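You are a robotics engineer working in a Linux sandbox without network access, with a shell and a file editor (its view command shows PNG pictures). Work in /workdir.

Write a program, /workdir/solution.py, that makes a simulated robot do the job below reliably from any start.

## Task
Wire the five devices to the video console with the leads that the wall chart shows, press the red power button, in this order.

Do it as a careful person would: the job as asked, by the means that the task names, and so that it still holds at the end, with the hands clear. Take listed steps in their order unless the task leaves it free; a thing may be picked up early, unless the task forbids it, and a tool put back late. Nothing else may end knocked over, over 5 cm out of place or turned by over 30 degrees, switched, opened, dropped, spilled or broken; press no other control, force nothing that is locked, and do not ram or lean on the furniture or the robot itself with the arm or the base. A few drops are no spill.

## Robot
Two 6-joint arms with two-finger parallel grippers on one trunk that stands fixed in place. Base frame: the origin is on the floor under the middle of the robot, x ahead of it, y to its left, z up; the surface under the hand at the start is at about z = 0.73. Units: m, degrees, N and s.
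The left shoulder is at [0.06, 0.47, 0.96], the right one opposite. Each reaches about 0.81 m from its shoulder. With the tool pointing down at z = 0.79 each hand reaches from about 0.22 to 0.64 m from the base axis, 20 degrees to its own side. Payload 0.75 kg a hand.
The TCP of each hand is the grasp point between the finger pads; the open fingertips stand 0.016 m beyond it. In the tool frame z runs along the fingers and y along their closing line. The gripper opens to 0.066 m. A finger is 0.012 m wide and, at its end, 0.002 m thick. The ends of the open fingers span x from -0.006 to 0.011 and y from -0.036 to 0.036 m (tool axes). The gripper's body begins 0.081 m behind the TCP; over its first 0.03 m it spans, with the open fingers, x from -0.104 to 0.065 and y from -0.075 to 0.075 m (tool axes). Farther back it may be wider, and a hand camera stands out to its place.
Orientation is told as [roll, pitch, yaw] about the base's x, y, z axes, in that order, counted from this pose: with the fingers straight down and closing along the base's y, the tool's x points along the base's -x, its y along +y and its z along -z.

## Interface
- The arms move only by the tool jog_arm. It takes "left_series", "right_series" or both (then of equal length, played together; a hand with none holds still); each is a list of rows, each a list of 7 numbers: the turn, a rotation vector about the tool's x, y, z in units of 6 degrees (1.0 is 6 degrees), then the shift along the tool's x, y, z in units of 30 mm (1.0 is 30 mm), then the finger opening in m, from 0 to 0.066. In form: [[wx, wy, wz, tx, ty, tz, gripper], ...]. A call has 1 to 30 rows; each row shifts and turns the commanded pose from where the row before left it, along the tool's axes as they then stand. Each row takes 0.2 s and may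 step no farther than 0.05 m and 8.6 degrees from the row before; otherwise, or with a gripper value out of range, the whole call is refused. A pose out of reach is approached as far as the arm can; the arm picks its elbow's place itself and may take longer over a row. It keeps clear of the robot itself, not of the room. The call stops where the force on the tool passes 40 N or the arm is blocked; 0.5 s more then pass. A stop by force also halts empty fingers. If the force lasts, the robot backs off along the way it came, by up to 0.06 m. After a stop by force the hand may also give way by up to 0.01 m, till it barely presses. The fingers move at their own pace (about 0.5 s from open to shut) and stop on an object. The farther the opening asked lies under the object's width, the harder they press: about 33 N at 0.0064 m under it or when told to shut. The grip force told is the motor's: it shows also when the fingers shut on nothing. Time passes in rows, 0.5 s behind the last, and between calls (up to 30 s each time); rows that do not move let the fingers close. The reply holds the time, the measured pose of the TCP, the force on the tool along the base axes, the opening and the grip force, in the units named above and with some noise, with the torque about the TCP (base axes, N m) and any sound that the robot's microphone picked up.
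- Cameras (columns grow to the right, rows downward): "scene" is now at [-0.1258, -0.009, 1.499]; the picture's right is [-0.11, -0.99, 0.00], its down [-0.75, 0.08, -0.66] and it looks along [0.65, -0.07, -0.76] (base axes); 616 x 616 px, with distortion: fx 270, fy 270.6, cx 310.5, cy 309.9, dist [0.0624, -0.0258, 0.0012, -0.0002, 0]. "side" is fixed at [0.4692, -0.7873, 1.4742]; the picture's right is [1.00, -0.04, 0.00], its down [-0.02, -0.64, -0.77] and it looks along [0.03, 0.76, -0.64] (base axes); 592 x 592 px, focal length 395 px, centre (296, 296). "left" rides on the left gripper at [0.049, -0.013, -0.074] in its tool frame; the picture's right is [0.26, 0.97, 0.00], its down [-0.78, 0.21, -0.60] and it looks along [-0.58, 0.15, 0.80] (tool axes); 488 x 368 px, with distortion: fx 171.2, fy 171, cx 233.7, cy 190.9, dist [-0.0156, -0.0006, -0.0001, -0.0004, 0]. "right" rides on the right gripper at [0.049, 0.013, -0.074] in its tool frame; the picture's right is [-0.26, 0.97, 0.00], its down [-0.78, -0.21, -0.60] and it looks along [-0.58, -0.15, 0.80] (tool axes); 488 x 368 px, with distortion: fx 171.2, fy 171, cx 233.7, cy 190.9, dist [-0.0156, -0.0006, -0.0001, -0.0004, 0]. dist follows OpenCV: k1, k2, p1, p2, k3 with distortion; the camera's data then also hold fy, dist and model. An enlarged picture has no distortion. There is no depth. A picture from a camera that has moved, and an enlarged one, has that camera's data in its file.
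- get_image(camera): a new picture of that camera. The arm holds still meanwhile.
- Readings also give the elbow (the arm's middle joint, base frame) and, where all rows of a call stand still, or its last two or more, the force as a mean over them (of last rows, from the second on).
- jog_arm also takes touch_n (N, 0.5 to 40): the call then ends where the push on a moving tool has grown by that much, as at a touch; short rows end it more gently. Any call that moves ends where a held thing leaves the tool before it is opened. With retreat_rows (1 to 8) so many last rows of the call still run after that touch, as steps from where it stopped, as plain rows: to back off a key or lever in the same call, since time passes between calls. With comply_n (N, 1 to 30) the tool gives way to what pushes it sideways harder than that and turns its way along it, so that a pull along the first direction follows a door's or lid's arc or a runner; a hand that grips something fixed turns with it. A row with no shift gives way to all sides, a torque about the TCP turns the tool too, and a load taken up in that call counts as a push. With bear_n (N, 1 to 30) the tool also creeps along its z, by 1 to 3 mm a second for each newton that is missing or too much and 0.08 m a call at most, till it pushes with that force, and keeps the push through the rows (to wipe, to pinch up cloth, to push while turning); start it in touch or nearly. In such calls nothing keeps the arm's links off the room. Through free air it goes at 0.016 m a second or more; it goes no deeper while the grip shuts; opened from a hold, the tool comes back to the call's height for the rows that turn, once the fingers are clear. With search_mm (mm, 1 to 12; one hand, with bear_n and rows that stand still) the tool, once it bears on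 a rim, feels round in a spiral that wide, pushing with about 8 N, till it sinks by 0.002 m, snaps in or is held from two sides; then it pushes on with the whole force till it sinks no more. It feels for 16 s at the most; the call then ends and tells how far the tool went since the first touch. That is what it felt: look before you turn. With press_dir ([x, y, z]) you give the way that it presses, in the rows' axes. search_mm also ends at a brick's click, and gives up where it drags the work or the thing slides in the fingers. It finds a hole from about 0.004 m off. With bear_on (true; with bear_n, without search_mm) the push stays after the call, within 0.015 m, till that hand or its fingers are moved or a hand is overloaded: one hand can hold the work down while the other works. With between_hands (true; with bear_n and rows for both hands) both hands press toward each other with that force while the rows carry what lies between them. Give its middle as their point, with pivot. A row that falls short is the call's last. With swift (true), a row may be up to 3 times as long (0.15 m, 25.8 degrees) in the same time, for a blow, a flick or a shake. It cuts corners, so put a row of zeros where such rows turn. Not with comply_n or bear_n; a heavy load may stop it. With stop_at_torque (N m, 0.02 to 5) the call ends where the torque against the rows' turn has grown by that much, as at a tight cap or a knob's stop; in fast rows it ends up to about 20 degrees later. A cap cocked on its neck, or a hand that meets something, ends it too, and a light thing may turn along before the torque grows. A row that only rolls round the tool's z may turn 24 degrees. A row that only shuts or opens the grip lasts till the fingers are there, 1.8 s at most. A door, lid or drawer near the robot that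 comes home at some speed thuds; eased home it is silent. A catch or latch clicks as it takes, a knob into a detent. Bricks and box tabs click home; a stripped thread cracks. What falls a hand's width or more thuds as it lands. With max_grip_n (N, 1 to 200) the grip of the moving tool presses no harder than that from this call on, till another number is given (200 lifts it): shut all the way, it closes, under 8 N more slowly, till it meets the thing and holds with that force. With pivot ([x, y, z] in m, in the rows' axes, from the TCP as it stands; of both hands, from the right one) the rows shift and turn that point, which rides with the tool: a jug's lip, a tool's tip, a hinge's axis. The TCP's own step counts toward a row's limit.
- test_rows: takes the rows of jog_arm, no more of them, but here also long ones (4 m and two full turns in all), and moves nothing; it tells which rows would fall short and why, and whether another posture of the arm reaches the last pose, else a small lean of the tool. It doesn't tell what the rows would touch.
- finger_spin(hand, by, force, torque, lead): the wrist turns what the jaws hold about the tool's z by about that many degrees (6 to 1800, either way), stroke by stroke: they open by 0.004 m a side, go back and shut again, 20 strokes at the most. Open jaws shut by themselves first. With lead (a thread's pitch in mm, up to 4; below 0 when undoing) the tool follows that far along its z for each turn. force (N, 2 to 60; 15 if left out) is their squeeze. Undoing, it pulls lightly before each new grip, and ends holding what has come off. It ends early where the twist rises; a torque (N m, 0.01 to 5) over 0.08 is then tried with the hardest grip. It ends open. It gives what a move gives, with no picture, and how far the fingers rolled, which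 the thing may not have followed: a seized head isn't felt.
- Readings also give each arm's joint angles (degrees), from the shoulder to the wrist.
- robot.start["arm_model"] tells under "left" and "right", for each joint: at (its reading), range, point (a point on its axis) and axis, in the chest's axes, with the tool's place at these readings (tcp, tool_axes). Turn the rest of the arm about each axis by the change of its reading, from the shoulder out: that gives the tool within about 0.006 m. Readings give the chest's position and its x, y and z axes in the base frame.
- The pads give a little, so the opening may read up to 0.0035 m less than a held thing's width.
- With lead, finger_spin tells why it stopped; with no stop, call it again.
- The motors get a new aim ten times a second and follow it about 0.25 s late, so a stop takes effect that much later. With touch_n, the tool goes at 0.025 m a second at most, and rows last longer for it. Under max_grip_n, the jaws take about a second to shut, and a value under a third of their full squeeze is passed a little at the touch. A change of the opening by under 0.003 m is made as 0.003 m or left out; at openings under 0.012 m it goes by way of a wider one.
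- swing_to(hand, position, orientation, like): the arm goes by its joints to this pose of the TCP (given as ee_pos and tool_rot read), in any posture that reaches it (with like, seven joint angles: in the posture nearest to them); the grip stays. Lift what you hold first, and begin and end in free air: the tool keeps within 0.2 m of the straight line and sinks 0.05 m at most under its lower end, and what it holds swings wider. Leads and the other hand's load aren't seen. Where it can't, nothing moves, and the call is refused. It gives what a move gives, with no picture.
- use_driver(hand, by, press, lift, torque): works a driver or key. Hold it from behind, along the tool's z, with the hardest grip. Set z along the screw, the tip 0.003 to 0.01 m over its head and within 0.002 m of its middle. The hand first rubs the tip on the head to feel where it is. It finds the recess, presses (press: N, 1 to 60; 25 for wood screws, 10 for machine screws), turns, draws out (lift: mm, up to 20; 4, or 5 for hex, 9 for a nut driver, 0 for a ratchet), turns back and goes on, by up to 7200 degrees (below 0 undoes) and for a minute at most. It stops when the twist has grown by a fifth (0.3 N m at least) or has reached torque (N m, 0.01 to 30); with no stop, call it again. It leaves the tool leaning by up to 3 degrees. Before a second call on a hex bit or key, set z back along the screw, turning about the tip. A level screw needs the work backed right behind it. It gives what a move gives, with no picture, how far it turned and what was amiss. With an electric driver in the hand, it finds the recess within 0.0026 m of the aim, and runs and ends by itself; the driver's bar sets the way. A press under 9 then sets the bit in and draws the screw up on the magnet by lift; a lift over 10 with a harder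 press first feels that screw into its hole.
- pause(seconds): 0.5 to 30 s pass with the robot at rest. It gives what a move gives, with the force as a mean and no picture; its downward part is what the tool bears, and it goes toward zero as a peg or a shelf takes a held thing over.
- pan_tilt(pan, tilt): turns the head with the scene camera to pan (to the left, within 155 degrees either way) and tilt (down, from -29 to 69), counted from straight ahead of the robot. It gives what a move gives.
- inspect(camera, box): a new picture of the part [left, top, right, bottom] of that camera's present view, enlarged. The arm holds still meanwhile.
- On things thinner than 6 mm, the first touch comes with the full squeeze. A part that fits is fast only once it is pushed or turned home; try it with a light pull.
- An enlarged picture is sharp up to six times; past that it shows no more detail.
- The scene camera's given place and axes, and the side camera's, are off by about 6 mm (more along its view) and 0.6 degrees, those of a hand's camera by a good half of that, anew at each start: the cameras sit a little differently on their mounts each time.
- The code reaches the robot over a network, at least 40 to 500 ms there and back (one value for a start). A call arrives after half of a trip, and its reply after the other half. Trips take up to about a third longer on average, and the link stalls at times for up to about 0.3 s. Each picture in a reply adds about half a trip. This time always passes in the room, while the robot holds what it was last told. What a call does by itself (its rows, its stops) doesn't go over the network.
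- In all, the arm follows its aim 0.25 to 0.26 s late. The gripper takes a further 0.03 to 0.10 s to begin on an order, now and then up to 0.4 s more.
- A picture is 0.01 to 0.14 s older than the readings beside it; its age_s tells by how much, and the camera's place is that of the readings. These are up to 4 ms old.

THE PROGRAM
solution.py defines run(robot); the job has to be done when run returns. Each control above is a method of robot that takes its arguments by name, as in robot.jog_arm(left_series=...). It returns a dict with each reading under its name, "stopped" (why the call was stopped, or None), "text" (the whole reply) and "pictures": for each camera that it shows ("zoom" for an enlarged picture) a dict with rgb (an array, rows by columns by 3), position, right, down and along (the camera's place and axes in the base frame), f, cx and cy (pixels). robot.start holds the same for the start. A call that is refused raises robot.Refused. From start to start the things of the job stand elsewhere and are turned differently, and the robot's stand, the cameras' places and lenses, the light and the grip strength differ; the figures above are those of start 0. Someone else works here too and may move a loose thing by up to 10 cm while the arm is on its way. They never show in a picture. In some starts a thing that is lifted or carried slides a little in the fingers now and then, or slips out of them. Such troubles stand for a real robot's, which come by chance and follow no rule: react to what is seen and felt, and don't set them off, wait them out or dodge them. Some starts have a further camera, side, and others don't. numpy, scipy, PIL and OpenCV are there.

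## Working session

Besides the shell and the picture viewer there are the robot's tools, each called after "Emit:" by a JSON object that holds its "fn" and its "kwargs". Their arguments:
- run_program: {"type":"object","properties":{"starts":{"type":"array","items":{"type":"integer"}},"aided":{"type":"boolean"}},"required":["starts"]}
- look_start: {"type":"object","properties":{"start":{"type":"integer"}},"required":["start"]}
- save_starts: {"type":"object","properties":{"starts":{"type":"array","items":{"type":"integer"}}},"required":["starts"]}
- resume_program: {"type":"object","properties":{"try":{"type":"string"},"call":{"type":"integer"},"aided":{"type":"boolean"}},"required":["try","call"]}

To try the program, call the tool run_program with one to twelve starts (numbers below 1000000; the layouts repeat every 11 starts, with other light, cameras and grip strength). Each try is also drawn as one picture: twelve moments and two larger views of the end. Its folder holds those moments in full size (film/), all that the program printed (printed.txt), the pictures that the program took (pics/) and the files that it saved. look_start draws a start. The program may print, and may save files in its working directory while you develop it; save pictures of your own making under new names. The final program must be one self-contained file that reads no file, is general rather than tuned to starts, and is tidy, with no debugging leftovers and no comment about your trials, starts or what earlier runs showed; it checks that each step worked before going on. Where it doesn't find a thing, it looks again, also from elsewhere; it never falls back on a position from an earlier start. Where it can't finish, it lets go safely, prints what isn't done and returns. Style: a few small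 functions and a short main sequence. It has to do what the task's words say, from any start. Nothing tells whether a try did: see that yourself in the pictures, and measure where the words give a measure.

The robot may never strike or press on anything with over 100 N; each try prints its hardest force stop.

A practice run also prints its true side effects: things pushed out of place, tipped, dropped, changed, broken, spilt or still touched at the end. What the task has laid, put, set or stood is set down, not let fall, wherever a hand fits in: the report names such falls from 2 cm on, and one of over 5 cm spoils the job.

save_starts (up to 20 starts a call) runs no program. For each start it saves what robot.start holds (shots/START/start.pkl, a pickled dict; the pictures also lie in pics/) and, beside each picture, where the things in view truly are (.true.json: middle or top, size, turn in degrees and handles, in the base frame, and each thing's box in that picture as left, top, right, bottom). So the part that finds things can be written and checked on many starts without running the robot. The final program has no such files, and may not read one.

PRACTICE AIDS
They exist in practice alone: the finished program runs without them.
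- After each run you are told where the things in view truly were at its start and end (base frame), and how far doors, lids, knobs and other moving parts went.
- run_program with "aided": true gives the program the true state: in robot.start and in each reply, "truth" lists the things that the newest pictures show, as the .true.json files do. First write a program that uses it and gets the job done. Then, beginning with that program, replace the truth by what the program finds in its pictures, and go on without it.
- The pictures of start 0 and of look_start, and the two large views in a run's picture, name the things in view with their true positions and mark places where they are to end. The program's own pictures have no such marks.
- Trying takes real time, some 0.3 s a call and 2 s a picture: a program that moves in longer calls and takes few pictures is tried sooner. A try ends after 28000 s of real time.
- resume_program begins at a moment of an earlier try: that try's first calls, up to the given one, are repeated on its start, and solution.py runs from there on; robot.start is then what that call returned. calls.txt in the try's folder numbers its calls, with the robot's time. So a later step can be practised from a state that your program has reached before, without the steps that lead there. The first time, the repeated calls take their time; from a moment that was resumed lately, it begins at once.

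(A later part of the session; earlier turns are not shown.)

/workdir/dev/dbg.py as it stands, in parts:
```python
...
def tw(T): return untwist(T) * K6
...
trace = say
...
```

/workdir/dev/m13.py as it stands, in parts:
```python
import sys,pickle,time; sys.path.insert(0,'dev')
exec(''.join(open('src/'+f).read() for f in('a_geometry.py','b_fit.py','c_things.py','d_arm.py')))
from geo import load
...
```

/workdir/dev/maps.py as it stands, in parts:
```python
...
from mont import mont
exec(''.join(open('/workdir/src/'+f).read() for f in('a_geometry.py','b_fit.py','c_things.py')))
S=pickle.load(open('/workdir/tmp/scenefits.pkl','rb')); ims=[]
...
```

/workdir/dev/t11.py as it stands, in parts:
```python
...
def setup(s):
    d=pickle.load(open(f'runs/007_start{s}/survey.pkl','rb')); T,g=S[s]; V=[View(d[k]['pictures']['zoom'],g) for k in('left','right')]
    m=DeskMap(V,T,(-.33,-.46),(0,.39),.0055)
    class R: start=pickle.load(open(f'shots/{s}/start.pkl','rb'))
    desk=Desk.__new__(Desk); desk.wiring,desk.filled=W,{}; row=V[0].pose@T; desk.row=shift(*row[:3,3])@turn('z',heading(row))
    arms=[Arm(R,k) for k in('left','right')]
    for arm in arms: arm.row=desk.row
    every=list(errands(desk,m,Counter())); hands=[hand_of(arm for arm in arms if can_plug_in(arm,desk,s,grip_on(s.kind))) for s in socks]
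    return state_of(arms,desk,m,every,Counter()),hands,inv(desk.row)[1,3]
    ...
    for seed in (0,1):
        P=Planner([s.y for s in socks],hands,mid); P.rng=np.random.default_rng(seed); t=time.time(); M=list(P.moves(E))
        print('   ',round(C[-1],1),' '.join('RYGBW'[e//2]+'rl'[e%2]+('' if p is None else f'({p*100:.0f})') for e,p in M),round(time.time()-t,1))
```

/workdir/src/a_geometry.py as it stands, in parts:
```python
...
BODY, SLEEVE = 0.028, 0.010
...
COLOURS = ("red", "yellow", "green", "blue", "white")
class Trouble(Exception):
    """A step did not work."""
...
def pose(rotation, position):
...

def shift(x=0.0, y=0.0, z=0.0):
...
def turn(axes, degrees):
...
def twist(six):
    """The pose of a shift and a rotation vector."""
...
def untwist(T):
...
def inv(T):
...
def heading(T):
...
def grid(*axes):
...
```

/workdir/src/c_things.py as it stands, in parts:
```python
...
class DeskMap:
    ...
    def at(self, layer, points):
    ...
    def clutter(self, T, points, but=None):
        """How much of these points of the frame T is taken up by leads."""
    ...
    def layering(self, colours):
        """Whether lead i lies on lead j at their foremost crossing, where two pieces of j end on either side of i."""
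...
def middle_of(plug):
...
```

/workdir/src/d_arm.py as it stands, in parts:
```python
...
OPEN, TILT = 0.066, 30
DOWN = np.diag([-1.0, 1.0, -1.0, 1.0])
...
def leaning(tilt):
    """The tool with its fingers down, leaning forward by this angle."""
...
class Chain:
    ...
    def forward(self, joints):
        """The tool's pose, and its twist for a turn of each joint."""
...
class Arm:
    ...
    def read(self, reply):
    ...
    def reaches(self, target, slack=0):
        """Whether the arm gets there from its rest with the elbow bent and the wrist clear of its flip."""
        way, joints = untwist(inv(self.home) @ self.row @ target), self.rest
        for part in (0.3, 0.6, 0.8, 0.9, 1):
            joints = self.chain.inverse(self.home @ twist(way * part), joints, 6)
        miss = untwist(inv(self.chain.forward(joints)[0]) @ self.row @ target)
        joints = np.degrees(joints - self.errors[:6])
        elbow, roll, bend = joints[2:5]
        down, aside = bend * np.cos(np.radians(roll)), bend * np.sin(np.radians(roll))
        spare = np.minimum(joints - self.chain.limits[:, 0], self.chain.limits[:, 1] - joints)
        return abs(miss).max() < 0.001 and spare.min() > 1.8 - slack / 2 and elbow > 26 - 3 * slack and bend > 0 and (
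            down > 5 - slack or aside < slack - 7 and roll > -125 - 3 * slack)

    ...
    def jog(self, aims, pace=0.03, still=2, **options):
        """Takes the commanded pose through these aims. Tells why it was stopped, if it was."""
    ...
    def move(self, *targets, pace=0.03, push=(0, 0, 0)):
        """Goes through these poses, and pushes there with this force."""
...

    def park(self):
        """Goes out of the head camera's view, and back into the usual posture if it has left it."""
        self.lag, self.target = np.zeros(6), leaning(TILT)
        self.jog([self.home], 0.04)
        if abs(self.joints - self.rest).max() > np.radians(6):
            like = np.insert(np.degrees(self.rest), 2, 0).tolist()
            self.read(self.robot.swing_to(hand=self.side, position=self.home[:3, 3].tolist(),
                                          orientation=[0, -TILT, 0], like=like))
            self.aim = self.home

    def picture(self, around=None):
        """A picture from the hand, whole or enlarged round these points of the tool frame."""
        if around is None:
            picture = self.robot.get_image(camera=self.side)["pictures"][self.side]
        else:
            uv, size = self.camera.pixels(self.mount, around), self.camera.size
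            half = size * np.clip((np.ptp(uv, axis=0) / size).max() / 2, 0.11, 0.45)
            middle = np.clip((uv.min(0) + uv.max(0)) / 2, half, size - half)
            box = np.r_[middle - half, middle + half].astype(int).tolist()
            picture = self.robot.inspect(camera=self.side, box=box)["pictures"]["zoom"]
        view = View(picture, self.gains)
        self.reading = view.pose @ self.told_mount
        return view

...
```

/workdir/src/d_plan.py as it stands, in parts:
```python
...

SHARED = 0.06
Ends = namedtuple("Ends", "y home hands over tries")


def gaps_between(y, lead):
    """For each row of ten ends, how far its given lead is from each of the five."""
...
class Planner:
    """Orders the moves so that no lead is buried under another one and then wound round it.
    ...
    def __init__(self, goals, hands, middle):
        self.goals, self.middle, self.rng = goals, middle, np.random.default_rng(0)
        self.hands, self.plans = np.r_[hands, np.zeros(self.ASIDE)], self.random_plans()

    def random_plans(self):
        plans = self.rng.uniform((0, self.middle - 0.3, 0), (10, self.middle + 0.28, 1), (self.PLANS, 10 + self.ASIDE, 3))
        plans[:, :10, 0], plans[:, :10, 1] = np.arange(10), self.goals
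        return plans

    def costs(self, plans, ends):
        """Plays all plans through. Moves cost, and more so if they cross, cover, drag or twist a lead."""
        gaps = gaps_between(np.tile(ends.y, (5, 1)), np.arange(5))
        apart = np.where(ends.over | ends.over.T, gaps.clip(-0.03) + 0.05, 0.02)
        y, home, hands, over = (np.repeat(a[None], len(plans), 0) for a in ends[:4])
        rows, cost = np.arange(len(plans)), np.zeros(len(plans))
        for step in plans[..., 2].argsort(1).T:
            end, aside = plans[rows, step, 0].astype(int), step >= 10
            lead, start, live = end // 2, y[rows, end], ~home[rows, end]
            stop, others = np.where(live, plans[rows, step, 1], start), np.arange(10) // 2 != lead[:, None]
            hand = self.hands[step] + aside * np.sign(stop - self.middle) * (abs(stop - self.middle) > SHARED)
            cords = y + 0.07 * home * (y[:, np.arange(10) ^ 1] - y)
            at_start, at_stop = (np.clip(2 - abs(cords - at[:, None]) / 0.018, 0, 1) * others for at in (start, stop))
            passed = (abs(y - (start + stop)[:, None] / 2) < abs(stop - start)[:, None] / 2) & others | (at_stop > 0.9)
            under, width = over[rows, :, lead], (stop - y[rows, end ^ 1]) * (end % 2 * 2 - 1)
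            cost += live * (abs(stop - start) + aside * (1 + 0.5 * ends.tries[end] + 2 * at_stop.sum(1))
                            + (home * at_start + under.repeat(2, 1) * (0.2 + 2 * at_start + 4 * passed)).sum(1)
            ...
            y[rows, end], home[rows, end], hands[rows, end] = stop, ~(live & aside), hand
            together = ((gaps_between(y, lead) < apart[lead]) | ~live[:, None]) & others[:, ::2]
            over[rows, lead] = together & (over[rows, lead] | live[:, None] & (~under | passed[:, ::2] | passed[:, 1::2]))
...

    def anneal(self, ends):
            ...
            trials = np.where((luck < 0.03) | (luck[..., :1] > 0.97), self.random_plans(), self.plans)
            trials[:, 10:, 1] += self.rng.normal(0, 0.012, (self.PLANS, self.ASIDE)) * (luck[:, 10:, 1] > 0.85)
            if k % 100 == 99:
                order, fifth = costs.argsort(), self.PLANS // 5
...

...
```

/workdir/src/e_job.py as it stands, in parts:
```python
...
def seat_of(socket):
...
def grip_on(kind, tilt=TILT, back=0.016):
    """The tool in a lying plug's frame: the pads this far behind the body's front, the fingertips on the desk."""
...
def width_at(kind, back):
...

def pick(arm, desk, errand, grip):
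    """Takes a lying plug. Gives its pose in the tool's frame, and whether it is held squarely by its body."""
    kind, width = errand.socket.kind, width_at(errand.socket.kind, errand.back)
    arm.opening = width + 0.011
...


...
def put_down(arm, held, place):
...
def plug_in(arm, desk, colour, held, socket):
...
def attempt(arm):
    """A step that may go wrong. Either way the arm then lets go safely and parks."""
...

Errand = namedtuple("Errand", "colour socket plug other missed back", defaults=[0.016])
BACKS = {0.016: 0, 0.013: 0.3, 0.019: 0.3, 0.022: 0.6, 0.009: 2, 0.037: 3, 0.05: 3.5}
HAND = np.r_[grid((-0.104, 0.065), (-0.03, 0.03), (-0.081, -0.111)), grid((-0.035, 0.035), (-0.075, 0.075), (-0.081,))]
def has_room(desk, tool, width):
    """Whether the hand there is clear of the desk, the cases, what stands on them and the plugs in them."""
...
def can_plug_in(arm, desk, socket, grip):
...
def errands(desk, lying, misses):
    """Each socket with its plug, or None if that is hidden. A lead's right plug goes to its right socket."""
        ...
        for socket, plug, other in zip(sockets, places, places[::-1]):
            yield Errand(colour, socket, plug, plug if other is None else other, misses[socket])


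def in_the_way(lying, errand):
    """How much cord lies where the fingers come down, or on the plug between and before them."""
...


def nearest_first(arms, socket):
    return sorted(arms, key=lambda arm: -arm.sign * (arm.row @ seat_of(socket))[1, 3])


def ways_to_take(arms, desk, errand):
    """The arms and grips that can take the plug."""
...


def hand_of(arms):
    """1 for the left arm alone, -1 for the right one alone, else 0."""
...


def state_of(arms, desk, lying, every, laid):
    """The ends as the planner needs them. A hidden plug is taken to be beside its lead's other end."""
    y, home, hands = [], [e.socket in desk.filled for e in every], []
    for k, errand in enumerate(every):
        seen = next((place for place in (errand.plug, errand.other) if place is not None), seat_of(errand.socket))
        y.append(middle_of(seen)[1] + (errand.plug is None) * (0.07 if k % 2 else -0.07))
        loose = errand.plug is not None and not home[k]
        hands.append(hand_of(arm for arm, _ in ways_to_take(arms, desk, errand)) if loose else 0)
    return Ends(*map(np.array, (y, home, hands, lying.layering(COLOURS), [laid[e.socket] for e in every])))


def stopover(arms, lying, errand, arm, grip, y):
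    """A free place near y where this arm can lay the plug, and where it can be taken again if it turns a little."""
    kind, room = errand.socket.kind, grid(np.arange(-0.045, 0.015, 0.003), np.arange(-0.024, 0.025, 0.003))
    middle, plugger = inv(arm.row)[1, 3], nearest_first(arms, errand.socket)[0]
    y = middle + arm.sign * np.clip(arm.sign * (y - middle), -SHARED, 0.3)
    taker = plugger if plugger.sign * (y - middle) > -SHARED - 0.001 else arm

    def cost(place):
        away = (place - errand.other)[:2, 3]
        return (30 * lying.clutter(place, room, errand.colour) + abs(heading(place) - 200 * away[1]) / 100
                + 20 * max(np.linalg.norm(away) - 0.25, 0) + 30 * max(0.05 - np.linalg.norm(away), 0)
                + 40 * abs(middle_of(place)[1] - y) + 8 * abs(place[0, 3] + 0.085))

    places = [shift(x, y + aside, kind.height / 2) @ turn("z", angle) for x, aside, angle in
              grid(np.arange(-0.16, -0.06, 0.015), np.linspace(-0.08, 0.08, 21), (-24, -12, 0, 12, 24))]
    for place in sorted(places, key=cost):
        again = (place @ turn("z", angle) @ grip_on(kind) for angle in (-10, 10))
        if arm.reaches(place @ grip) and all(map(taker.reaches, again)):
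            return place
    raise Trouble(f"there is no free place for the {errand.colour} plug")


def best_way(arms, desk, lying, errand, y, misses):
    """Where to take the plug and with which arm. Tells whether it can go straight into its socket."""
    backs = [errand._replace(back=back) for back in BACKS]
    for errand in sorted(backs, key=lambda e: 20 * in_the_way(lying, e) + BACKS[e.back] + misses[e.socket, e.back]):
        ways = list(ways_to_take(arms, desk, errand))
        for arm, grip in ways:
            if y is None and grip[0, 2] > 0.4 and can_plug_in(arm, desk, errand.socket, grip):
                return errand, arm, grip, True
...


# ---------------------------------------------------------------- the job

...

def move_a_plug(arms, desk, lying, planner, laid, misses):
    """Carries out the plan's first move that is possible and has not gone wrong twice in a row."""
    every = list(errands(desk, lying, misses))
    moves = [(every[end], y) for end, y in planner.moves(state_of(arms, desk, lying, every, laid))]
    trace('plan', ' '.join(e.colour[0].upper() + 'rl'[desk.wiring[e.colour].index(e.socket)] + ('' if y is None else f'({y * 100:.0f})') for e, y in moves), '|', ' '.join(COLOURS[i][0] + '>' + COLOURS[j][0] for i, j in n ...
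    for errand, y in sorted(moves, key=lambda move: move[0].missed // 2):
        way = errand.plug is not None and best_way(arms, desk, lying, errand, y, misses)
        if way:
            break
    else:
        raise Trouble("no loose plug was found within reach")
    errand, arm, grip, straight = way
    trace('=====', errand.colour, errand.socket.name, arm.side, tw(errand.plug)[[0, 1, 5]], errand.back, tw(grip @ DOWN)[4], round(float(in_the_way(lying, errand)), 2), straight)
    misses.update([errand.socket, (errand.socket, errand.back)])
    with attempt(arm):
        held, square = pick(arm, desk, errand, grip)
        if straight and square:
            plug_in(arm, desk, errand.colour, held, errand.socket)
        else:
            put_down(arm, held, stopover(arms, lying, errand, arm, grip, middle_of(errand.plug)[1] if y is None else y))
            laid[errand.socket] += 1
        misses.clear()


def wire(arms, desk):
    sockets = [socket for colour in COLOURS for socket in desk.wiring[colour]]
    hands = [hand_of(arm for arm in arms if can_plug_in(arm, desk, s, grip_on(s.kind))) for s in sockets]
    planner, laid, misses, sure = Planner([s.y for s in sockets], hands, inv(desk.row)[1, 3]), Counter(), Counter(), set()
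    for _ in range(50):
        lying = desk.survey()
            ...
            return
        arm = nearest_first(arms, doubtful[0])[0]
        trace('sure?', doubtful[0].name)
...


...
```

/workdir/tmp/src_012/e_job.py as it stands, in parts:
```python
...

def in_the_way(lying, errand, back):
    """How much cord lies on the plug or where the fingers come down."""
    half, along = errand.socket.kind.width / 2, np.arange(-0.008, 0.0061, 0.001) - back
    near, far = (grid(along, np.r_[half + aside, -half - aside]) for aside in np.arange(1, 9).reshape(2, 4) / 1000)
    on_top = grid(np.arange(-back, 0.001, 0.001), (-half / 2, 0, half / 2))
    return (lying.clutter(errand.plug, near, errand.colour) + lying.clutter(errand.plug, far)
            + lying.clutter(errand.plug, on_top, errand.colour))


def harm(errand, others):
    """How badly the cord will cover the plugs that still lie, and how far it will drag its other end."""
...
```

View /workdir/tmp/a.png

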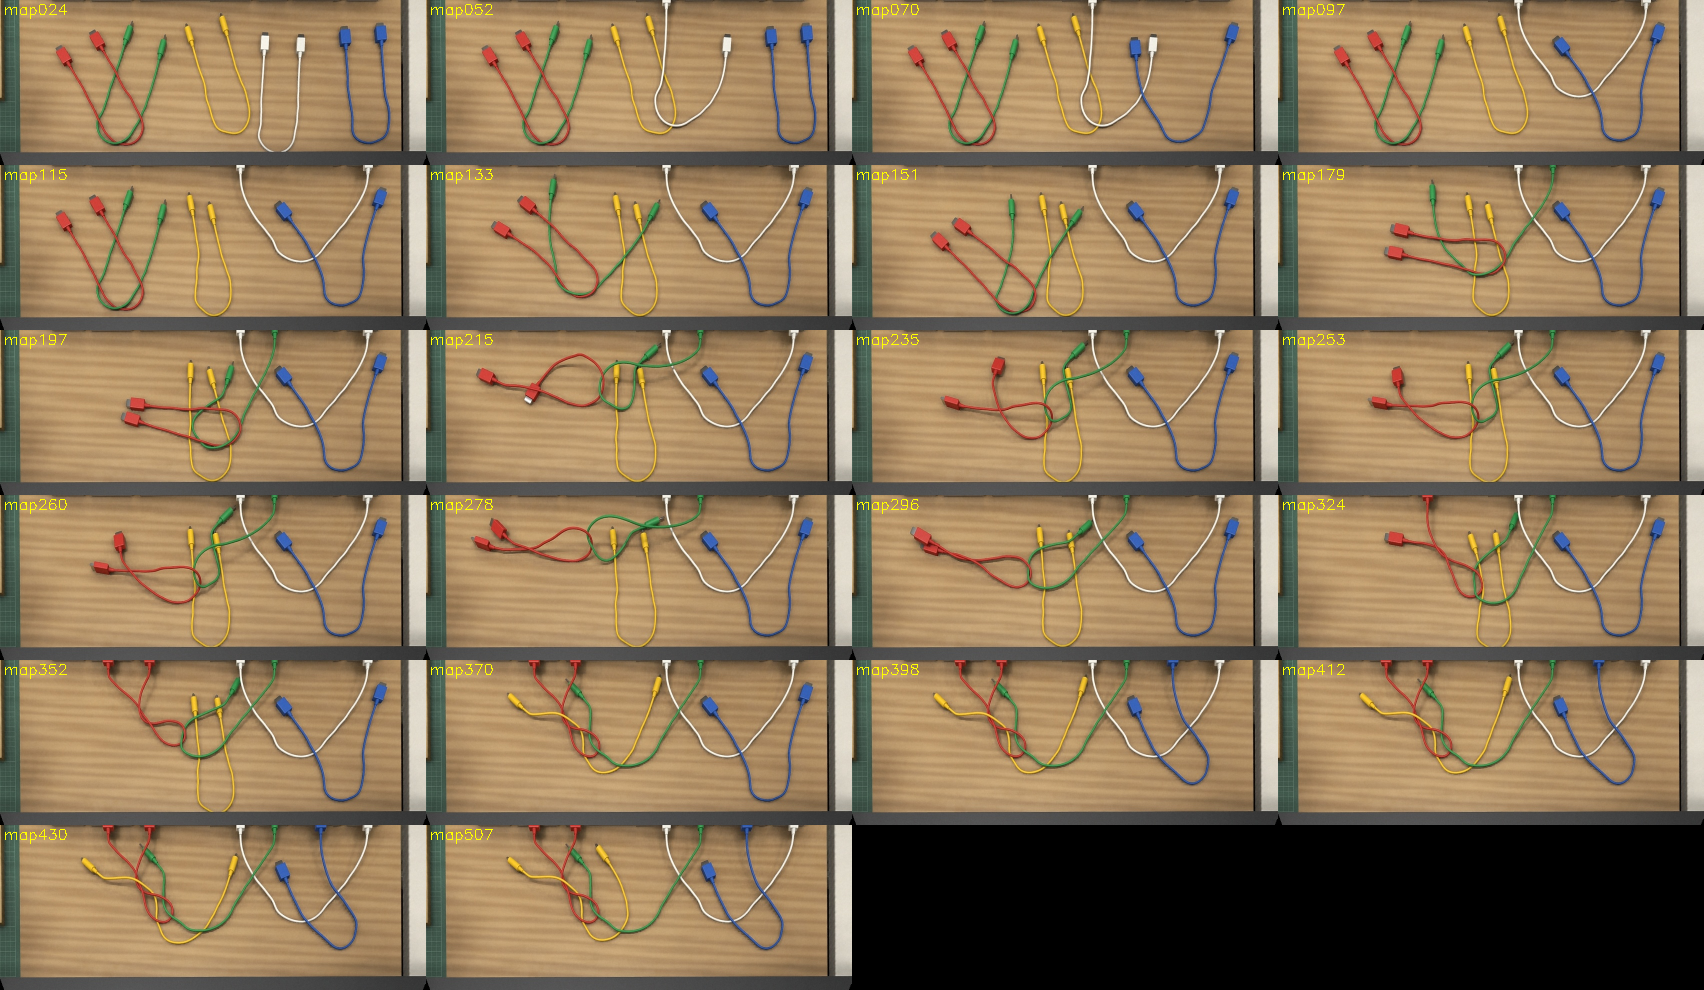

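```bash
cd /workdir; python3 dev/sm.py 015 14 16 17 20 21 | sed 's/ b16 t30//; s/ relay//' | cut -c1-130; python3 dev/ct.py 015
```

```text
## 015_start14
 24 yc r (-49,-85,-15) s100 w10.6 ->[-85,-56,-12]
 42 wc r (-71,-142,-8) s100 w15.0 s61 |15N:5 SNAP|20N:9
 70 bc r (-109,-272,-15) s82 w18.8 ->[-85,-175,0]
 88 wd r (-80,-214,-8) s100 w14.8 ->[-85,-303,-24]
106 bd r (-126,-343,-22) s100 w19.0 s76 |15N:5 SNAP|20N:10
134 wd r (-84,-313,-36) s100 w15.0 s73 |10N:5 SNAP|15N:9
161 bc r (-59,-157,25) s100 w18.8 ->[-85,-183,12]
179 gd r (-109,30,8) s100 w10.4 s92 |15N:12 SNAP|20N:17
207 gc l (-113,115,46) s97 w10.6 ->[-85,31,24]
225 rc l (-39,176,1) s100 w19.2 s88 |15N:5 SNAP|20N:10
253 rd l (-39,250,9) s100 w18.8 s96 |15N:6 SNAP|20N:10
281 yd l (-63,-13,16) s96 w10.6 ->[-85,198,0]
299 yc l (-68,-73,-28) s95 w10.4 ->[-70,-18,-12]
317 gc r (-89,56,31) s100 w10.4 s89 |15N:11 SNAP|20N:15
345 yc l (-68,-20,-14) s95 w10.4 s78 |20N:7 SNAP|24N:10
374 yd l (-80,202,18) s100[-4 -0 1 0 -1 -0] w10.6 s90 |10N:6 SNAP|15N:10
401 bc r (-85,-182,10) s85 w19.0 s91 |15N:6 SNAP|20N:10
429 home! 0.1/0/88 0.2/0/81 0.7/1/100 0.8/-1/84 0.2/-0/100 0.4/-1/100 0.0/-0/88 0.3/1/100 -0.4/-1/90 0.2/0/100
430 button w0.0 0N:1.5 CLICK 4N:1.9 lamp 99 !The five devices are wired and the console is on.
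   errands 17 snaps 10 pressed
## 015_start16
 24 yd l (-65,6,-22) s97 w10.5 ->[-85,44,12]
 42 yc l (-93,-61,-22) s94 w10.5 s78 |15N:7 SNAP|20N:11
 70 bc r (-140,-257,20) s100 w18.9 ->[-85,-83,-12]
 88 bc r (-77,-81,4) s81 w18.9 ->[-85,-88,-12]
106 wd r (-108,-194,-4) s99 w15.1 ->[-85,-280,-24]
124 bd r (-108,-331,-39) s79 w18.9 s77 |15N:5 SNAP|20N:10
152 bc r (-82,-82,14) s100 w18.9 ->[-85,-65,0]
170 wd r (-81,-279,-23) s100 w14.9 s71 |15N:5 SNAP|20N:9
198 bc r (-83,-60,40) s80 w18.9 ->[-85,-60,0]
216 bc r (-84,-50,31) s82 w18.9 ->[-85,-3,24]
234 wc r (-101,-104,42) s99 w14.9 s73 |15N:5 SNAP|20N:10
262 bc l (-85,1,42) b16 t17 s98 w18.9 ->[-85,-8,24]
280 bc l (-86,-1,42) b16 t17 s95 w19.2 ->[-85,-2,24]
298 bc l (-88,7,47) b16 t17 s99 w18.9 ->[-85,-3,24]
316 bc l (-86,4,41) b16 t26 s97 w18.9 s92 |20N:6 SNAP|24N:10
345 gd l (-64,81,9) s93 w10.8 ->[-70,-61,0]
363 gd r (-68,-61,-1) s100 w10.5 s80 |20N:12 SNAP|24N:16
392 gc l (-82,132,39) s94 w10.8 s75 |24N:11 !stopped in row 6 (left hand): the arm was blocked; the commanded pose|24N:11 s78 |15N
435 rc l (-44,212,33) s99 w19.2 s90 |20N:9 SNAP|24N:11
464 rd l (-78,275,36) s100 w18.9 s92 |15N:7 SNAP|20N:11
492 yd l (-38,66,10) s100 w10.5 s82 |15N:7 SNAP|20N:12
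520 home! 0.2/-1/81 0.2/-1/82 0.1/-0/92 0.8/-2/85 0.4/1/96 0.4/-1/100 0.0/2/76 0.2/-1/100 0.2/4/63 0.4/-0/100
520 !sure? video drive s96 depth-0.7
528 home! 0.2/-1/78 0.2/-1/85 0.1/-0/92 0.9/-2/88 0.3/1/96 0.5/-1/100 0.1/2/74 0.2/-2/100 0.4/-0/100
529 button w0.0 0N:-0.5 4N:1.2 CLICK 8N:2.5 lamp 102 !The five devices are wired and the console is on.
   errands 21 snaps 10 pressed
## 015_start17
 24 yd l (-77,-24,-1) s98 w10.4 ->[-70,26,24]
 42 yc r (-80,-96,-1) s100 w10.4 ->[-85,-26,0]
 60 wc r (-106,-144,16) s100 w14.8 s68 |15N:5 SNAP|20N:10
 88 bc r (-55,-298,-23) s98 w19.0 ->[-85,-182,12]
106 wd r (-79,-245,-20) s100 w14.8 ->[-85,-146,0]
124 bd r (-88,-362,-30) s98 w19.0 s79 |24N:7 SNAP|24N:10
154 wd r (-46,-162,-1) b13 t30 s93 w14.8 s77 |20N:8 SNAP|24N:10
183 gd r (-84,58,12) s99 w10.7 ->[-145,-117,-24]
201 gc l (-101,131,30) s90 w10.4 ->[-85,-60,0]
219 rc l (-79,181,12) s100 w19.0 s88 |15N:6 SNAP|20N:11
247 rd l (-93,255,23) s84 w19.0 s87 |15N:2 s89 |15N:6 SNAP|20N:10
287 yd l (-67,21,12) s98 w10.4 s79 |15N:6 SNAP|20N:10
315 yc l (-88,-32,-47) s98 w10.7 s83 |10N:7 SNAP|15N:11
342 gc r (-91,-62,-46) s92 w10.7 s80 |20N:11 SNAP|24N:16
371 bc r (-72,-169,10) s100 w19.0 s90 |20N:7 SNAP|24N:10
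400 gd r (-129,-134,-42) b13 t30 s66 w10.7 s86 |20N:12 SNAP|24N:15
429 home! 0.0/0/84 -0.2/0/81 0.8/-0/100 0.3/-1/88 0.6/-0/100 0.4/-1/100 0.3/-0/84 0.3/0/100 0.5/-0/97 0.5/-0/100
430 button w0.0 0N:2.7 CLICK 4N:3.3 lamp 101 !The five devices are wired and the console is on.
   errands 16 snaps 10 pressed
## 015_start20
 24 gd l (-106,46,-33) s98 w10.5 ->[-85,57,12]
 42 yd l (-47,-23,-2) s100 w10.2 ->[-85,18,12]
 60 yc r (-50,-95,-2) s100 w10.5 ->[-85,-34,-12]
 78 wc r (-103,-142,30) s100 w15.0 s59 |15N:5 SNAP|20N:10
106 bc r (-112,-290,-17) s80 w19.0 ->[-70,-174,0]
124 wd r (-55,-213,-9) s100 w15.0 s72 |15N:5 SNAP|20N:10
152 gd r (-84,55,1) s92 w10.5 s78 |20N:12 SNAP|24N:16
181 gc l (-63,116,47) s89 w10.5 ->[-115,-70,0]
199 rc l (-108,196,-6) s99 w19.0 s84 |15N:5 SNAP|20N:10
227 rd l (-92,274,26) s86 w18.7 s79 |15N:4 SNAP|20N:9
255 bd r (-121,-365,-30) s78 w18.7 s77 |15N:4 SNAP|20N:10
283 yd l (-82,17,12) s99 w10.5 s73 |10N:6 SNAP|15N:10
310 yc l (-87,-28,-44) s98 w10.5 s76 |15N:7 SNAP|20N:11
338 gc r (-102,-45,17) s99 w10.5 s75 |20N:12 SNAP|24N:16
367 bc r (-72,-173,9) b22 t30 s80 w18.7 s77 |15N:5 SNAP|20N:10
395 home! 0.1/-0/84 0.1/-0/78 0.8/-0/100 0.3/-1/84 0.4/-0/100 0.4/-1/100 0.4/0/84 0.3/-0/100 0.6/0/97 0.3/-0/100
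396 button w0.0 0N:1.6 CLICK 4N:3.0 lamp 105 !The five devices are wired and the console is on.
   errands 15 snaps 10 pressed
## 015_start21
 24 yd r (-84,13,34) s97 w10.6 ->[-85,37,12]
 42 wc r (-96,-125,-4) s99 w15.0 s64 |15N:6 SNAP|20N:11
 70 yc r (-40,-44,38) s97 w10.9 ->[-85,-2,0]
 88 gd l (-76,77,6) s99 w10.9 ->[-70,-54,-24]
106 gc l (-84,151,15) s88 w10.6 ->[-100,66,24]
124 bc r (-87,-263,-12) s81 w19.0 ->[-70,-193,0]
142 wd r (-104,-235,-40) s99 w15.0 ->[-85,-296,-24]
160 bd r (-101,-335,-18) s80 w19.0 s91 |10N:5 SNAP|15N:8
187 wd r (-82,-301,-33) s100 w15.0 s81 |15N:8 SNAP|20N:10
215 rc l (-28,244,4) s83 w19.0 s93 |20N:6 SNAP|24N:10
244 gd r (-69,-50,-16) s100 w10.6 s80 |15N:10 SNAP|20N:14
272 gc r (-98,68,38) s100 w10.9 s82 |15N:11 SNAP|20N:15
300 rd l (-31,319,26) s100 w19.0 s90 |24N:9 SNAP|24N:11
330 yd l (-94,35,31) s94 w10.6 s78 |20N:8 SNAP|24N:10
359 yc l (-71,1,-33) s98 w10.9 s78 |15N:6 SNAP|20N:11
387 bc r (-55,-170,24) s99 w19.0 s93 |15N:5 SNAP|20N:10
415 home! 0.1/-0/84 0.5/-1/75 0.8/-0/96 0.7/-1/88 -0.3/-0/100 0.3/-1/100 -0.8/-1/78 0.2/-0/100 0.1/0/93 0.0/-0/100
416 button w0.0 0N:1.1 CLICK 4N:2.4 lamp 103 !The five devices are wired and the console is on.
   errands 16 snaps 10 pressed
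l try 0 True 27 [-2.0  0.1 -0.0  2.0 -0.1  0.1  3.1 -0.2  0.1] [ 0.5  0.5  0.5  0.5  0.4  0.4  0.8  0.3  0.3]
l try 0 False 6 [-4.0  1.4  0.9  1.6  1.6  1.4  2.4  0.9  1.1] [ 1.4  1.8  2.7  1.1  2.3  2.9  2.1  2.5  2.7]
l try 1 True 3 [-2.0  0.9  0.1  2.0  1.2 -0.6  3.3  0.4 -0.1] [ 0.2  1.5  0.4  1.4  2.3  0.9  1.6  1.8  0.4]
l try 1 False 10 [-3.6  3.5  2.5  1.0  2.6  2.3  1.5  2.2  2.1] [ 0.8  2.4  2.6  0.9  1.4  2.2  1.1  1.6  2.2]
r try 0 True 40 [-2.2 -0.5 -0.3  2.1  0.2 -0.1  3.4  0.0 -0.2] [ 0.6  0.7  0.5  1.1  0.6  0.4  1.5  0.5  0.3]
r try 0 False 1 [-5.2  0.4  5.7  0.2 -1.8  5.5  1.5 -2.4  6.0] [ 0.0  0.0  0.0  0.0  0.0  0.0  0.0  0.0  0.0]
```

```bash
cd /workdir; cp -r src tmp/src_015; python3 - <<'E'
def edit(f):
    global s,path
    if path: open(path,'w').write(s)
    path=f and '/workdir/src/'+f; s=f and open(path).read()
path=None
def sub(a,b,new):
    global s
    i=s.index(a); j=s.index(b,i) if b else len(s); s=s[:i]+new+s[j:]
def rep(a,b):
    global s
    assert a in s,a; s=s.replace(a,b)
edit('d_arm.py')
rep('''        way, joints = untwist(inv(self.home) @ self.row @ target), self.rest
''','''        target = self.row @ inv(twist(self.errors[12:])) @ target @ inv(twist(self.errors[6:12]))
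        way, joints = untwist(inv(self.home) @ target), self.rest
''')
rep('inv(self.chain.forward(joints)[0]) @ self.row @ target)','inv(self.chain.forward(joints)[0]) @ target)')
rep('spare.min() > 1.8 - slack / 2','spare.min() > 2.5 - 0.7 * slack')
sub('    def park(self):','    def picture','''    def park(self):
        """Goes out of the head camera's view. The swing restores the usual posture and the commanded pose."""
        self.jog([self.home], 0.04, still=0)
        like = np.insert(np.degrees(self.rest), 2, 0).tolist()
        self.read(self.robot.swing_to(hand=self.side, position=self.home[:3, 3].tolist(),
                                      orientation=[0, -TILT, 0], like=like))
        trace('park', tw(inv(self.home) @ self.reading))
        self.aim, self.lag, self.target = self.home, np.zeros(6), leaning(TILT)

''')
edit('d_plan.py')
rep('''SHARED = 0.06
Ends = namedtuple("Ends", "y home hands over tries")
''','''ACROSS = 0.07
Ends = namedtuple("Ends", "y home hands over laid stuck")


def splay(y, other):
    """The heading to which its cord turns a lying plug."""
    return np.clip(200 * (y - other), -45, 45)


def hand_to_lay(y):
    return np.sign(y) * (abs(y) > ACROSS)


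def hand_to_take(y, angle):
    return np.sign(y - 0.002 * angle) * (abs(y - 0.002 * angle) > 0.035)
''')
rep('''        self.hands, self.plans = np.r_[hands, np.zeros(self.ASIDE)], self.random_plans()
''','''        self.hands, self.plans = np.r_[hands, np.zeros(self.ASIDE)], self.random_plans()
        self.strain = np.where(gaps_between(np.tile(goals, (5, 1)), np.arange(5)) > 0, 2, 1).repeat(2, 1)
''')
rep('self.rng.uniform((0, self.middle - 0.3, 0), (10, self.middle + 0.28, 1), (','self.rng.uniform((0, -0.34, 0), (10, 0.33, 1), (')
sub('            hand = self.hands[step]','            together =','''            hand, partner = self.hands[step] + aside * hand_to_lay(stop - self.middle), y[rows, end ^ 1]
            cords = y + 0.07 * home * (y[:, np.arange(10) ^ 1] - y)
            at_start, at_stop = (np.clip(2 - abs(cords - at[:, None]) / 0.018, 0, 1) * others for at in (start, stop))
            passed = (abs(y - (start + stop)[:, None] / 2) < abs(stop - start)[:, None] / 2) & others | (at_stop > 0.9)
            under, width = over[rows, :, lead], (stop - partner) * (end % 2 * 2 - 1)
            hooks = under.repeat(2, 1) * (2 * at_start + self.strain[lead] * (0.2 + 0.6 * ~home + 3 * passed))
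            cost += live * (abs(stop - start) + aside * (1 + 0.5 * ends.laid[end] + 2 * at_stop.sum(1))
                            + (home * at_start + hooks).sum(1) + 25 * np.maximum(abs(width) - 0.25, 0)
                            + np.clip(100 * (0.045 - width), 0, 12) + 10 * (hand * hands[rows, end] < 0)
                            + 30 * (cost == 0) * ends.stuck[end])
            y[rows, end], home[rows, end] = stop, ~(live & aside)
            hands[rows, end] = hand_to_take(stop - self.middle, splay(stop, partner))
''')
rep('''            trials[:, 10:, 1] += self.rng.normal(0, 0.012, (self.PLANS, self.ASIDE)) * (luck[:, 10:, 1] > 0.85)
''','''            nudge = self.rng.normal(0, 0.012, (self.PLANS, self.ASIDE)) * (luck[:, 10:, 1] > 0.85)
            trials[:, 10:, 1] = np.clip(trials[:, 10:, 1] + nudge, -0.34, 0.33)
''')
edit('e_job.py')
sub('def state_of','def best_way','''def state_of(arms, desk, lying, every, laid):
    """The ends as the planner needs them. A hidden plug is taken to be beside its lead's other end."""
    y, home, hands, stuck = [], [e.socket in desk.filled for e in every], [], []
    for k, errand in enumerate(every):
        seen = next((place for place in (errand.plug, errand.other) if place is not None), seat_of(errand.socket))
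        y.append(middle_of(seen)[1] + (errand.plug is None) * (0.07 if k % 2 else -0.07))
        ways = [] if home[k] else next(grips(arms, desk, lying, errand), [])
        hands.append(hand_of(way.arm for way in ways))
        stuck.append(not ways or len(errand.missed) > 1)
    return Ends(*map(np.array, (y, home, hands, lying.layering(COLOURS), [laid[e.socket] for e in every], stuck)))


def stopover(arms, lying, errand, way, y):
    """A free place near y where the plug can be laid, if possible one where it can be taken again."""
    kind, room = errand.socket.kind, grid(np.arange(-0.045, 0.015, 0.003), np.arange(-0.024, 0.025, 0.003))
    middle, other = inv(way.arm.row)[1, 3], errand.other[1, 3]
    y = middle + way.arm.sign * max(way.arm.sign * (y - middle), -ACROSS)
    hand = hand_to_take(y - middle, splay(y, other))
    taker = next(arm for arm in nearest_first(arms, errand.socket.y) if arm.sign != -hand)

    def cost(place):
        away = np.linalg.norm((place - errand.other)[:2, 3])
        return (30 * lying.clutter(place, room, errand.colour) + abs(heading(place) - splay(y, other)) / 100
                + 20 * max(away - 0.25, 0) + 30 * max(0.05 - away, 0)
                + 40 * abs(middle_of(place)[1] - y) + 8 * abs(place[0, 3] + 0.085))

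    def handy(place):
        angles = (heading(place), splay(place[1, 3], other) - 8, splay(place[1, 3], other) + 8)
        return all(taker.reaches(shift(*place[:3, 3]) @ turn("z", angle) @ grip_on(kind)) for angle in angles)

    places = sorted((shift(x, y + aside, kind.height / 2) @ turn("z", angle) for x, aside, angle in
                     grid(np.arange(-0.16, -0.06, 0.015), np.linspace(-0.08, 0.08, 21), np.arange(-36, 37, 12))), key=cost)
    for fits in (handy, lambda place: True):
        for place in places[:500]:
            if way.arm.reaches(place @ way.grip) and fits(place):
                return place
    raise Trouble(f"there is no free place for the {errand.colour} plug")


''')
sub('def best_way','# ---------------------------------------------------------------- the job','')
sub('def ways_to_take','def hand_of','''def grips(arms, desk, lying, errand):
    """For each place on the plug, the freest first, the ways in which it can be taken there."""
    if errand.plug is None:
        return
    kind = errand.socket.kind
    for back in sorted(BACKS, key=lambda back: 20 * in_the_way(lying, errand, back) + BACKS[back] + errand.missed.count(back)):
        ways = [Way(arm, grip, back) for grip in (grip_on(kind, tilt, back) for tilt in (TILT, 26, 17, 8, 0))
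                if has_room(desk, errand.plug @ grip, width_at(kind, back))
                for arm in nearest_first(arms, errand.socket.y) if arm.reaches(errand.plug @ grip)]
        if ways:
            yield ways


''')
rep('''def nearest_first(arms, socket):
    return sorted(arms, key=lambda arm: -arm.sign * (arm.row @ seat_of(socket))[1, 3])''','''def nearest_first(arms, y):
    return sorted(arms, key=lambda arm: -arm.sign * (arm.row @ shift(0, y))[1, 3])''')
rep('nearest_first(arms, doubtful[0])[0]','nearest_first(arms, doubtful[0].y)[0]')
sub('def in_the_way','def nearest_first','''def in_the_way(lying, errand, back):
    """How much cord lies where the fingers come down, or on the plug between and before them."""
    half, along = width_at(errand.socket.kind, back) / 2, np.arange(-0.008, 0.0061, 0.001) - back
    near, far = (grid(along, np.r_[half + aside, -half - aside]) for aside in np.arange(1, 9).reshape(2, 4) / 1000)
    on_top = grid(np.arange(-0.01, 0.012, 0.001) - back, (-half / 2, 0, half / 2))
    return (lying.clutter(errand.plug, near, errand.colour) + lying.clutter(errand.plug, on_top, errand.colour)
            + lying.clutter(errand.plug, far, errand.colour if back > BODY else None))


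''')
rep('''Errand = namedtuple("Errand", "colour socket plug other missed back", defaults=[0.016])
''','''Errand = namedtuple("Errand", "colour socket plug other missed")
Way = namedtuple("Way", "arm grip back")
''')
rep('misses[socket])','[back for s, back in misses if s == socket])')
rep('def pick(arm, desk, errand, grip):','def pick(desk, errand, arm, grip, back):')
s=s.replace('errand.back','back')
sub('def move_a_plug','def wire','''def move_a_plug(arms, desk, lying, planner, laid, misses):
    """Carries out the plan's first move. A plug that can't go straight into its socket is laid down anew."""
    every = list(errands(desk, lying, misses))
    moves = [(every[end], y) for end, y in planner.moves(state_of(arms, desk, lying, every, laid))]
    trace('plan', ' '.join(e.colour[0].upper() + 'rl'[desk.wiring[e.colour].index(e.socket)] + ('' if y is None else f'({y * 100:.0f})') for e, y in moves), '|', ' '.join(COLOURS[i][0] + '>' + COLOURS[j][0] for i, j in np.argwhere(lying.layering(COLOURS))))
    for errand, y in moves:
        ways = next(grips(arms, desk, lying, errand), None)
        if ways:
            break
    else:
        raise Trouble("no loose plug was found within reach")
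    nearer = nearest_first(arms, errand.socket.y if y is None else y)[0]
    straight = [way for way in ways if y is None and can_plug_in(way.arm, desk, errand.socket, way.grip)]
    way = (straight or [way for way in ways if way.arm is nearer] or ways)[0]
    if y is None:
        y = middle_of(errand.plug)[1] if straight or way.arm is nearer else errand.socket.y
    trace('=====', errand.colour, errand.socket.name, way.arm.side, tw(errand.plug)[[0, 1, 5]], way.back, tw(way.grip @ DOWN)[4], round(float(in_the_way(lying, errand, way.back)), 2), bool(straight))
    misses.append((errand.socket, way.back))
    with attempt(way.arm):
        held, square = pick(desk, errand, *way)
        if straight and square:
            plug_in(way.arm, desk, errand.colour, held, errand.socket)
        else:
            put_down(way.arm, held, stopover(arms, lying, errand, way, y))
            laid[errand.socket] += 1
        misses.clear()


''')
rep('inv(desk.row)[1, 3]), Counter(), Counter(), set()','inv(desk.row)[1, 3]), Counter(), [], set()')
rep('Planner([s.y for s in sockets]','Planner(np.array([s.y for s in sockets])')
edit(None)
E
sed -i 's/errands(desk,m,Counter())/errands(desk,m,[])/; s/Planner(\[s.y for s in socks\]/Planner(np.array([s.y for s in socks])/' dev/t11.py
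(python3 dev/t11.py 0 1 2 3 4 5 > tmp/o1.txt 2>&1 &  python3 dev/t11.py 6 7 8 9 10 > tmp/o2.txt 2>&1; wait); cat tmp/o1.txt tmp/o2.txt
```

```text
0 mid -1  r30L,23L g13L,6= y-1=,-8R w-14R,-20R b-28R,-34R LLLLRRR=RR
    11.5 Yl(3) Yr(-2) Wl Gr Gl(-6) Rr Rl Yl Yr Gl Bl Wr(-28) Br Wr 20.1
    11.2 Yl(3) Yr(-2) Wr(-26) Wl Bl(-19) Br Gr Gl(-6) Rr Rl Yl Yr Gl Bl Wr 21.1
1 mid -1 r>g r22L,16L g11L,4L y-1=,-8R w-16R,-23R b-30R,-37R LLLLRRR=RR
    16.8 Rr(14) Yr(-6) Wl Bl(-19) Rl Yl Wr Yr(21) Gr(-6) Gl(2) Gr Br Gl Rr Bl Yr 17.2
    13.8 Yr(-2) Wl Bl(-19) Rl(26) Rr(22) Gr(-6) Wr Gl(7) Gr Br Gl Rr Rl Yl Yr Bl 21.5
2 mid -1 g>r g>y w>y r17L,11L g11=,8= y-0=,-8R w-4R,-11R b-24R,-30R LLLLRRR=RR
    12.9 Bl(-18) Br Wr Wl(-28) Gr Yl(5) Yr(1) Gl Rr Rl Yl Yr Bl Wl 21.2
    12.9 Bl(-18) Br Wr Wl(-28) Gr Yl(5) Yr(1) Gl Rl Rr Yl Yr Bl Wl 20.3
3 mid -2 g>y r25L,18L g10L,3= y-1L,-8R w-14R,-21R b-27R,-34R LLLLRRR=RR
    16.8 Wr(-23) Wl(-18) Gr Yl(5) Gl(9) Yr(1) Gl Rr Rl Yl Wl Yr Bl Wr(-27) Br Wr 19.6
    17.8 Yr(-2) Wl Bl(-17) Wr(-29) Br Gr Gl(5) Rr Gl Rl Yl Yr Bl Wr 21.3
4 mid -1 r>g r26L,19L g13L,7L y1=,-6R w-14R,-21R b-30R,-37R LLLLRRR=RR
    12.7 Wl Rl(33) Yl(3) Yr(-1) Rr(28) Gr(-6) Gl(7) Gr Gl Yl Yr Rr Rl Bl Wr Br 19.7
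    12.0 Yr(-2) Wl Bl(-17) Rl(29) Wr Rr(25) Gr(-6) Gl(6) Gr Gl Rr Br Rl Yl Yr Bl 19.0
5 mid -6 g>r g>y r26L,20L g12L,8L y1L,-6= w-12=,-19R b-26R,-33R LLLLR=RLRR
    17.3 Wl Gr(-13) Gr Yr(-2) Gl Rr Rl Yl Yr Bl(-0) Wr(-27) Br Bl Wr 15.0
    17.3 Wl Gr(-13) Gr Yr(-2) Gl Rr Rl Yl Yr Bl(-0) Wr(-28) Br Bl Wr 15.8
6 mid -3 b>w r25L,18L g12L,5L y-2=,-10R w-15R,-22R b-29R,-35R LLLLRRRLRR
    19.5 Yr(-7) Yl Yr(21) Gr(-7) Bl(-18) Gl(-2) Wr(-31) Br Wl Gr Gl Bl(3) Bl Wr Yr Rr Rl 19.0
    19.5 Yr(-7) Yl Bl(-18) Yr(21) Wr(-31) Br Gr(-7) Gl(0) Wl Gr Gl Bl(3) Bl Yr Rr Rl Wr 17.3
7 mid -6 y>w r27L,20L g12L,6L y-3=,-10R w-12R,-18R b-27R,-34R LLLLRLRLRR
    12.8 Yl(2) Yr(-2) Wl Gr(-13) Gl Rr Gr Rl Yl Yr Bl(-0) Br Bl Wr 16.7
    12.8 Yl(2) Yr(-2) Wl Gr(-13) Gl Gr Rr Rl Yl Yr Bl(-0) Br Bl Wr 17.9
8 mid 4 y>g w>b r27L,19L g4=,-3= y2=,-6R w-14R,-20R b-31R,-36R LL=LRRRRRR
    13.4 Wl Rr Wr(-16) Bl(-20) Rl Yl Br Wr Gl(2) Yr Gr Gl Bl 20.5
    13.4 Rr Rl Wl Yl Wr(-16) Bl(-20) Gl(2) Yr Br Wr Gr Gl Bl 21.2
9 mid -1 b>w r27L,20L g11L,5L y-2=,-9R w-15R,-21R b-29R,-36R LLLLRRR=RR
    12.1 Yl(2) Yr(-2) Gr(-7) Gl(6) Rr Wl Bl(-17) Wr Gr Rl Gl Yl Br Yr Bl 22.1
    11.9 Yl(2) Yr(-3) Wl Bl(-17) Wr Gr(-7) Gr Gl(-6) Rr Br Rl Yl Yr Gl Bl 22.5
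10 mid -1 w>y r31L,24L g15L,8L y0=,-5R w-12R,-21R b-26R,-33R LLLLRRR=RR
    14.4 Bl(-23) Br Wr Wl(-29) Yr(-2) Gr(-8) Gl(4) Rr Gr Rl Gl Yl Yr Bl Wl 17.2
    13.8 Br Wr Wl(-29) Yl(4) Yr(-1) Gr(-7) Gl(9) Gr Gl Rr Rl Yl Yr Bl Wl 17.0
```

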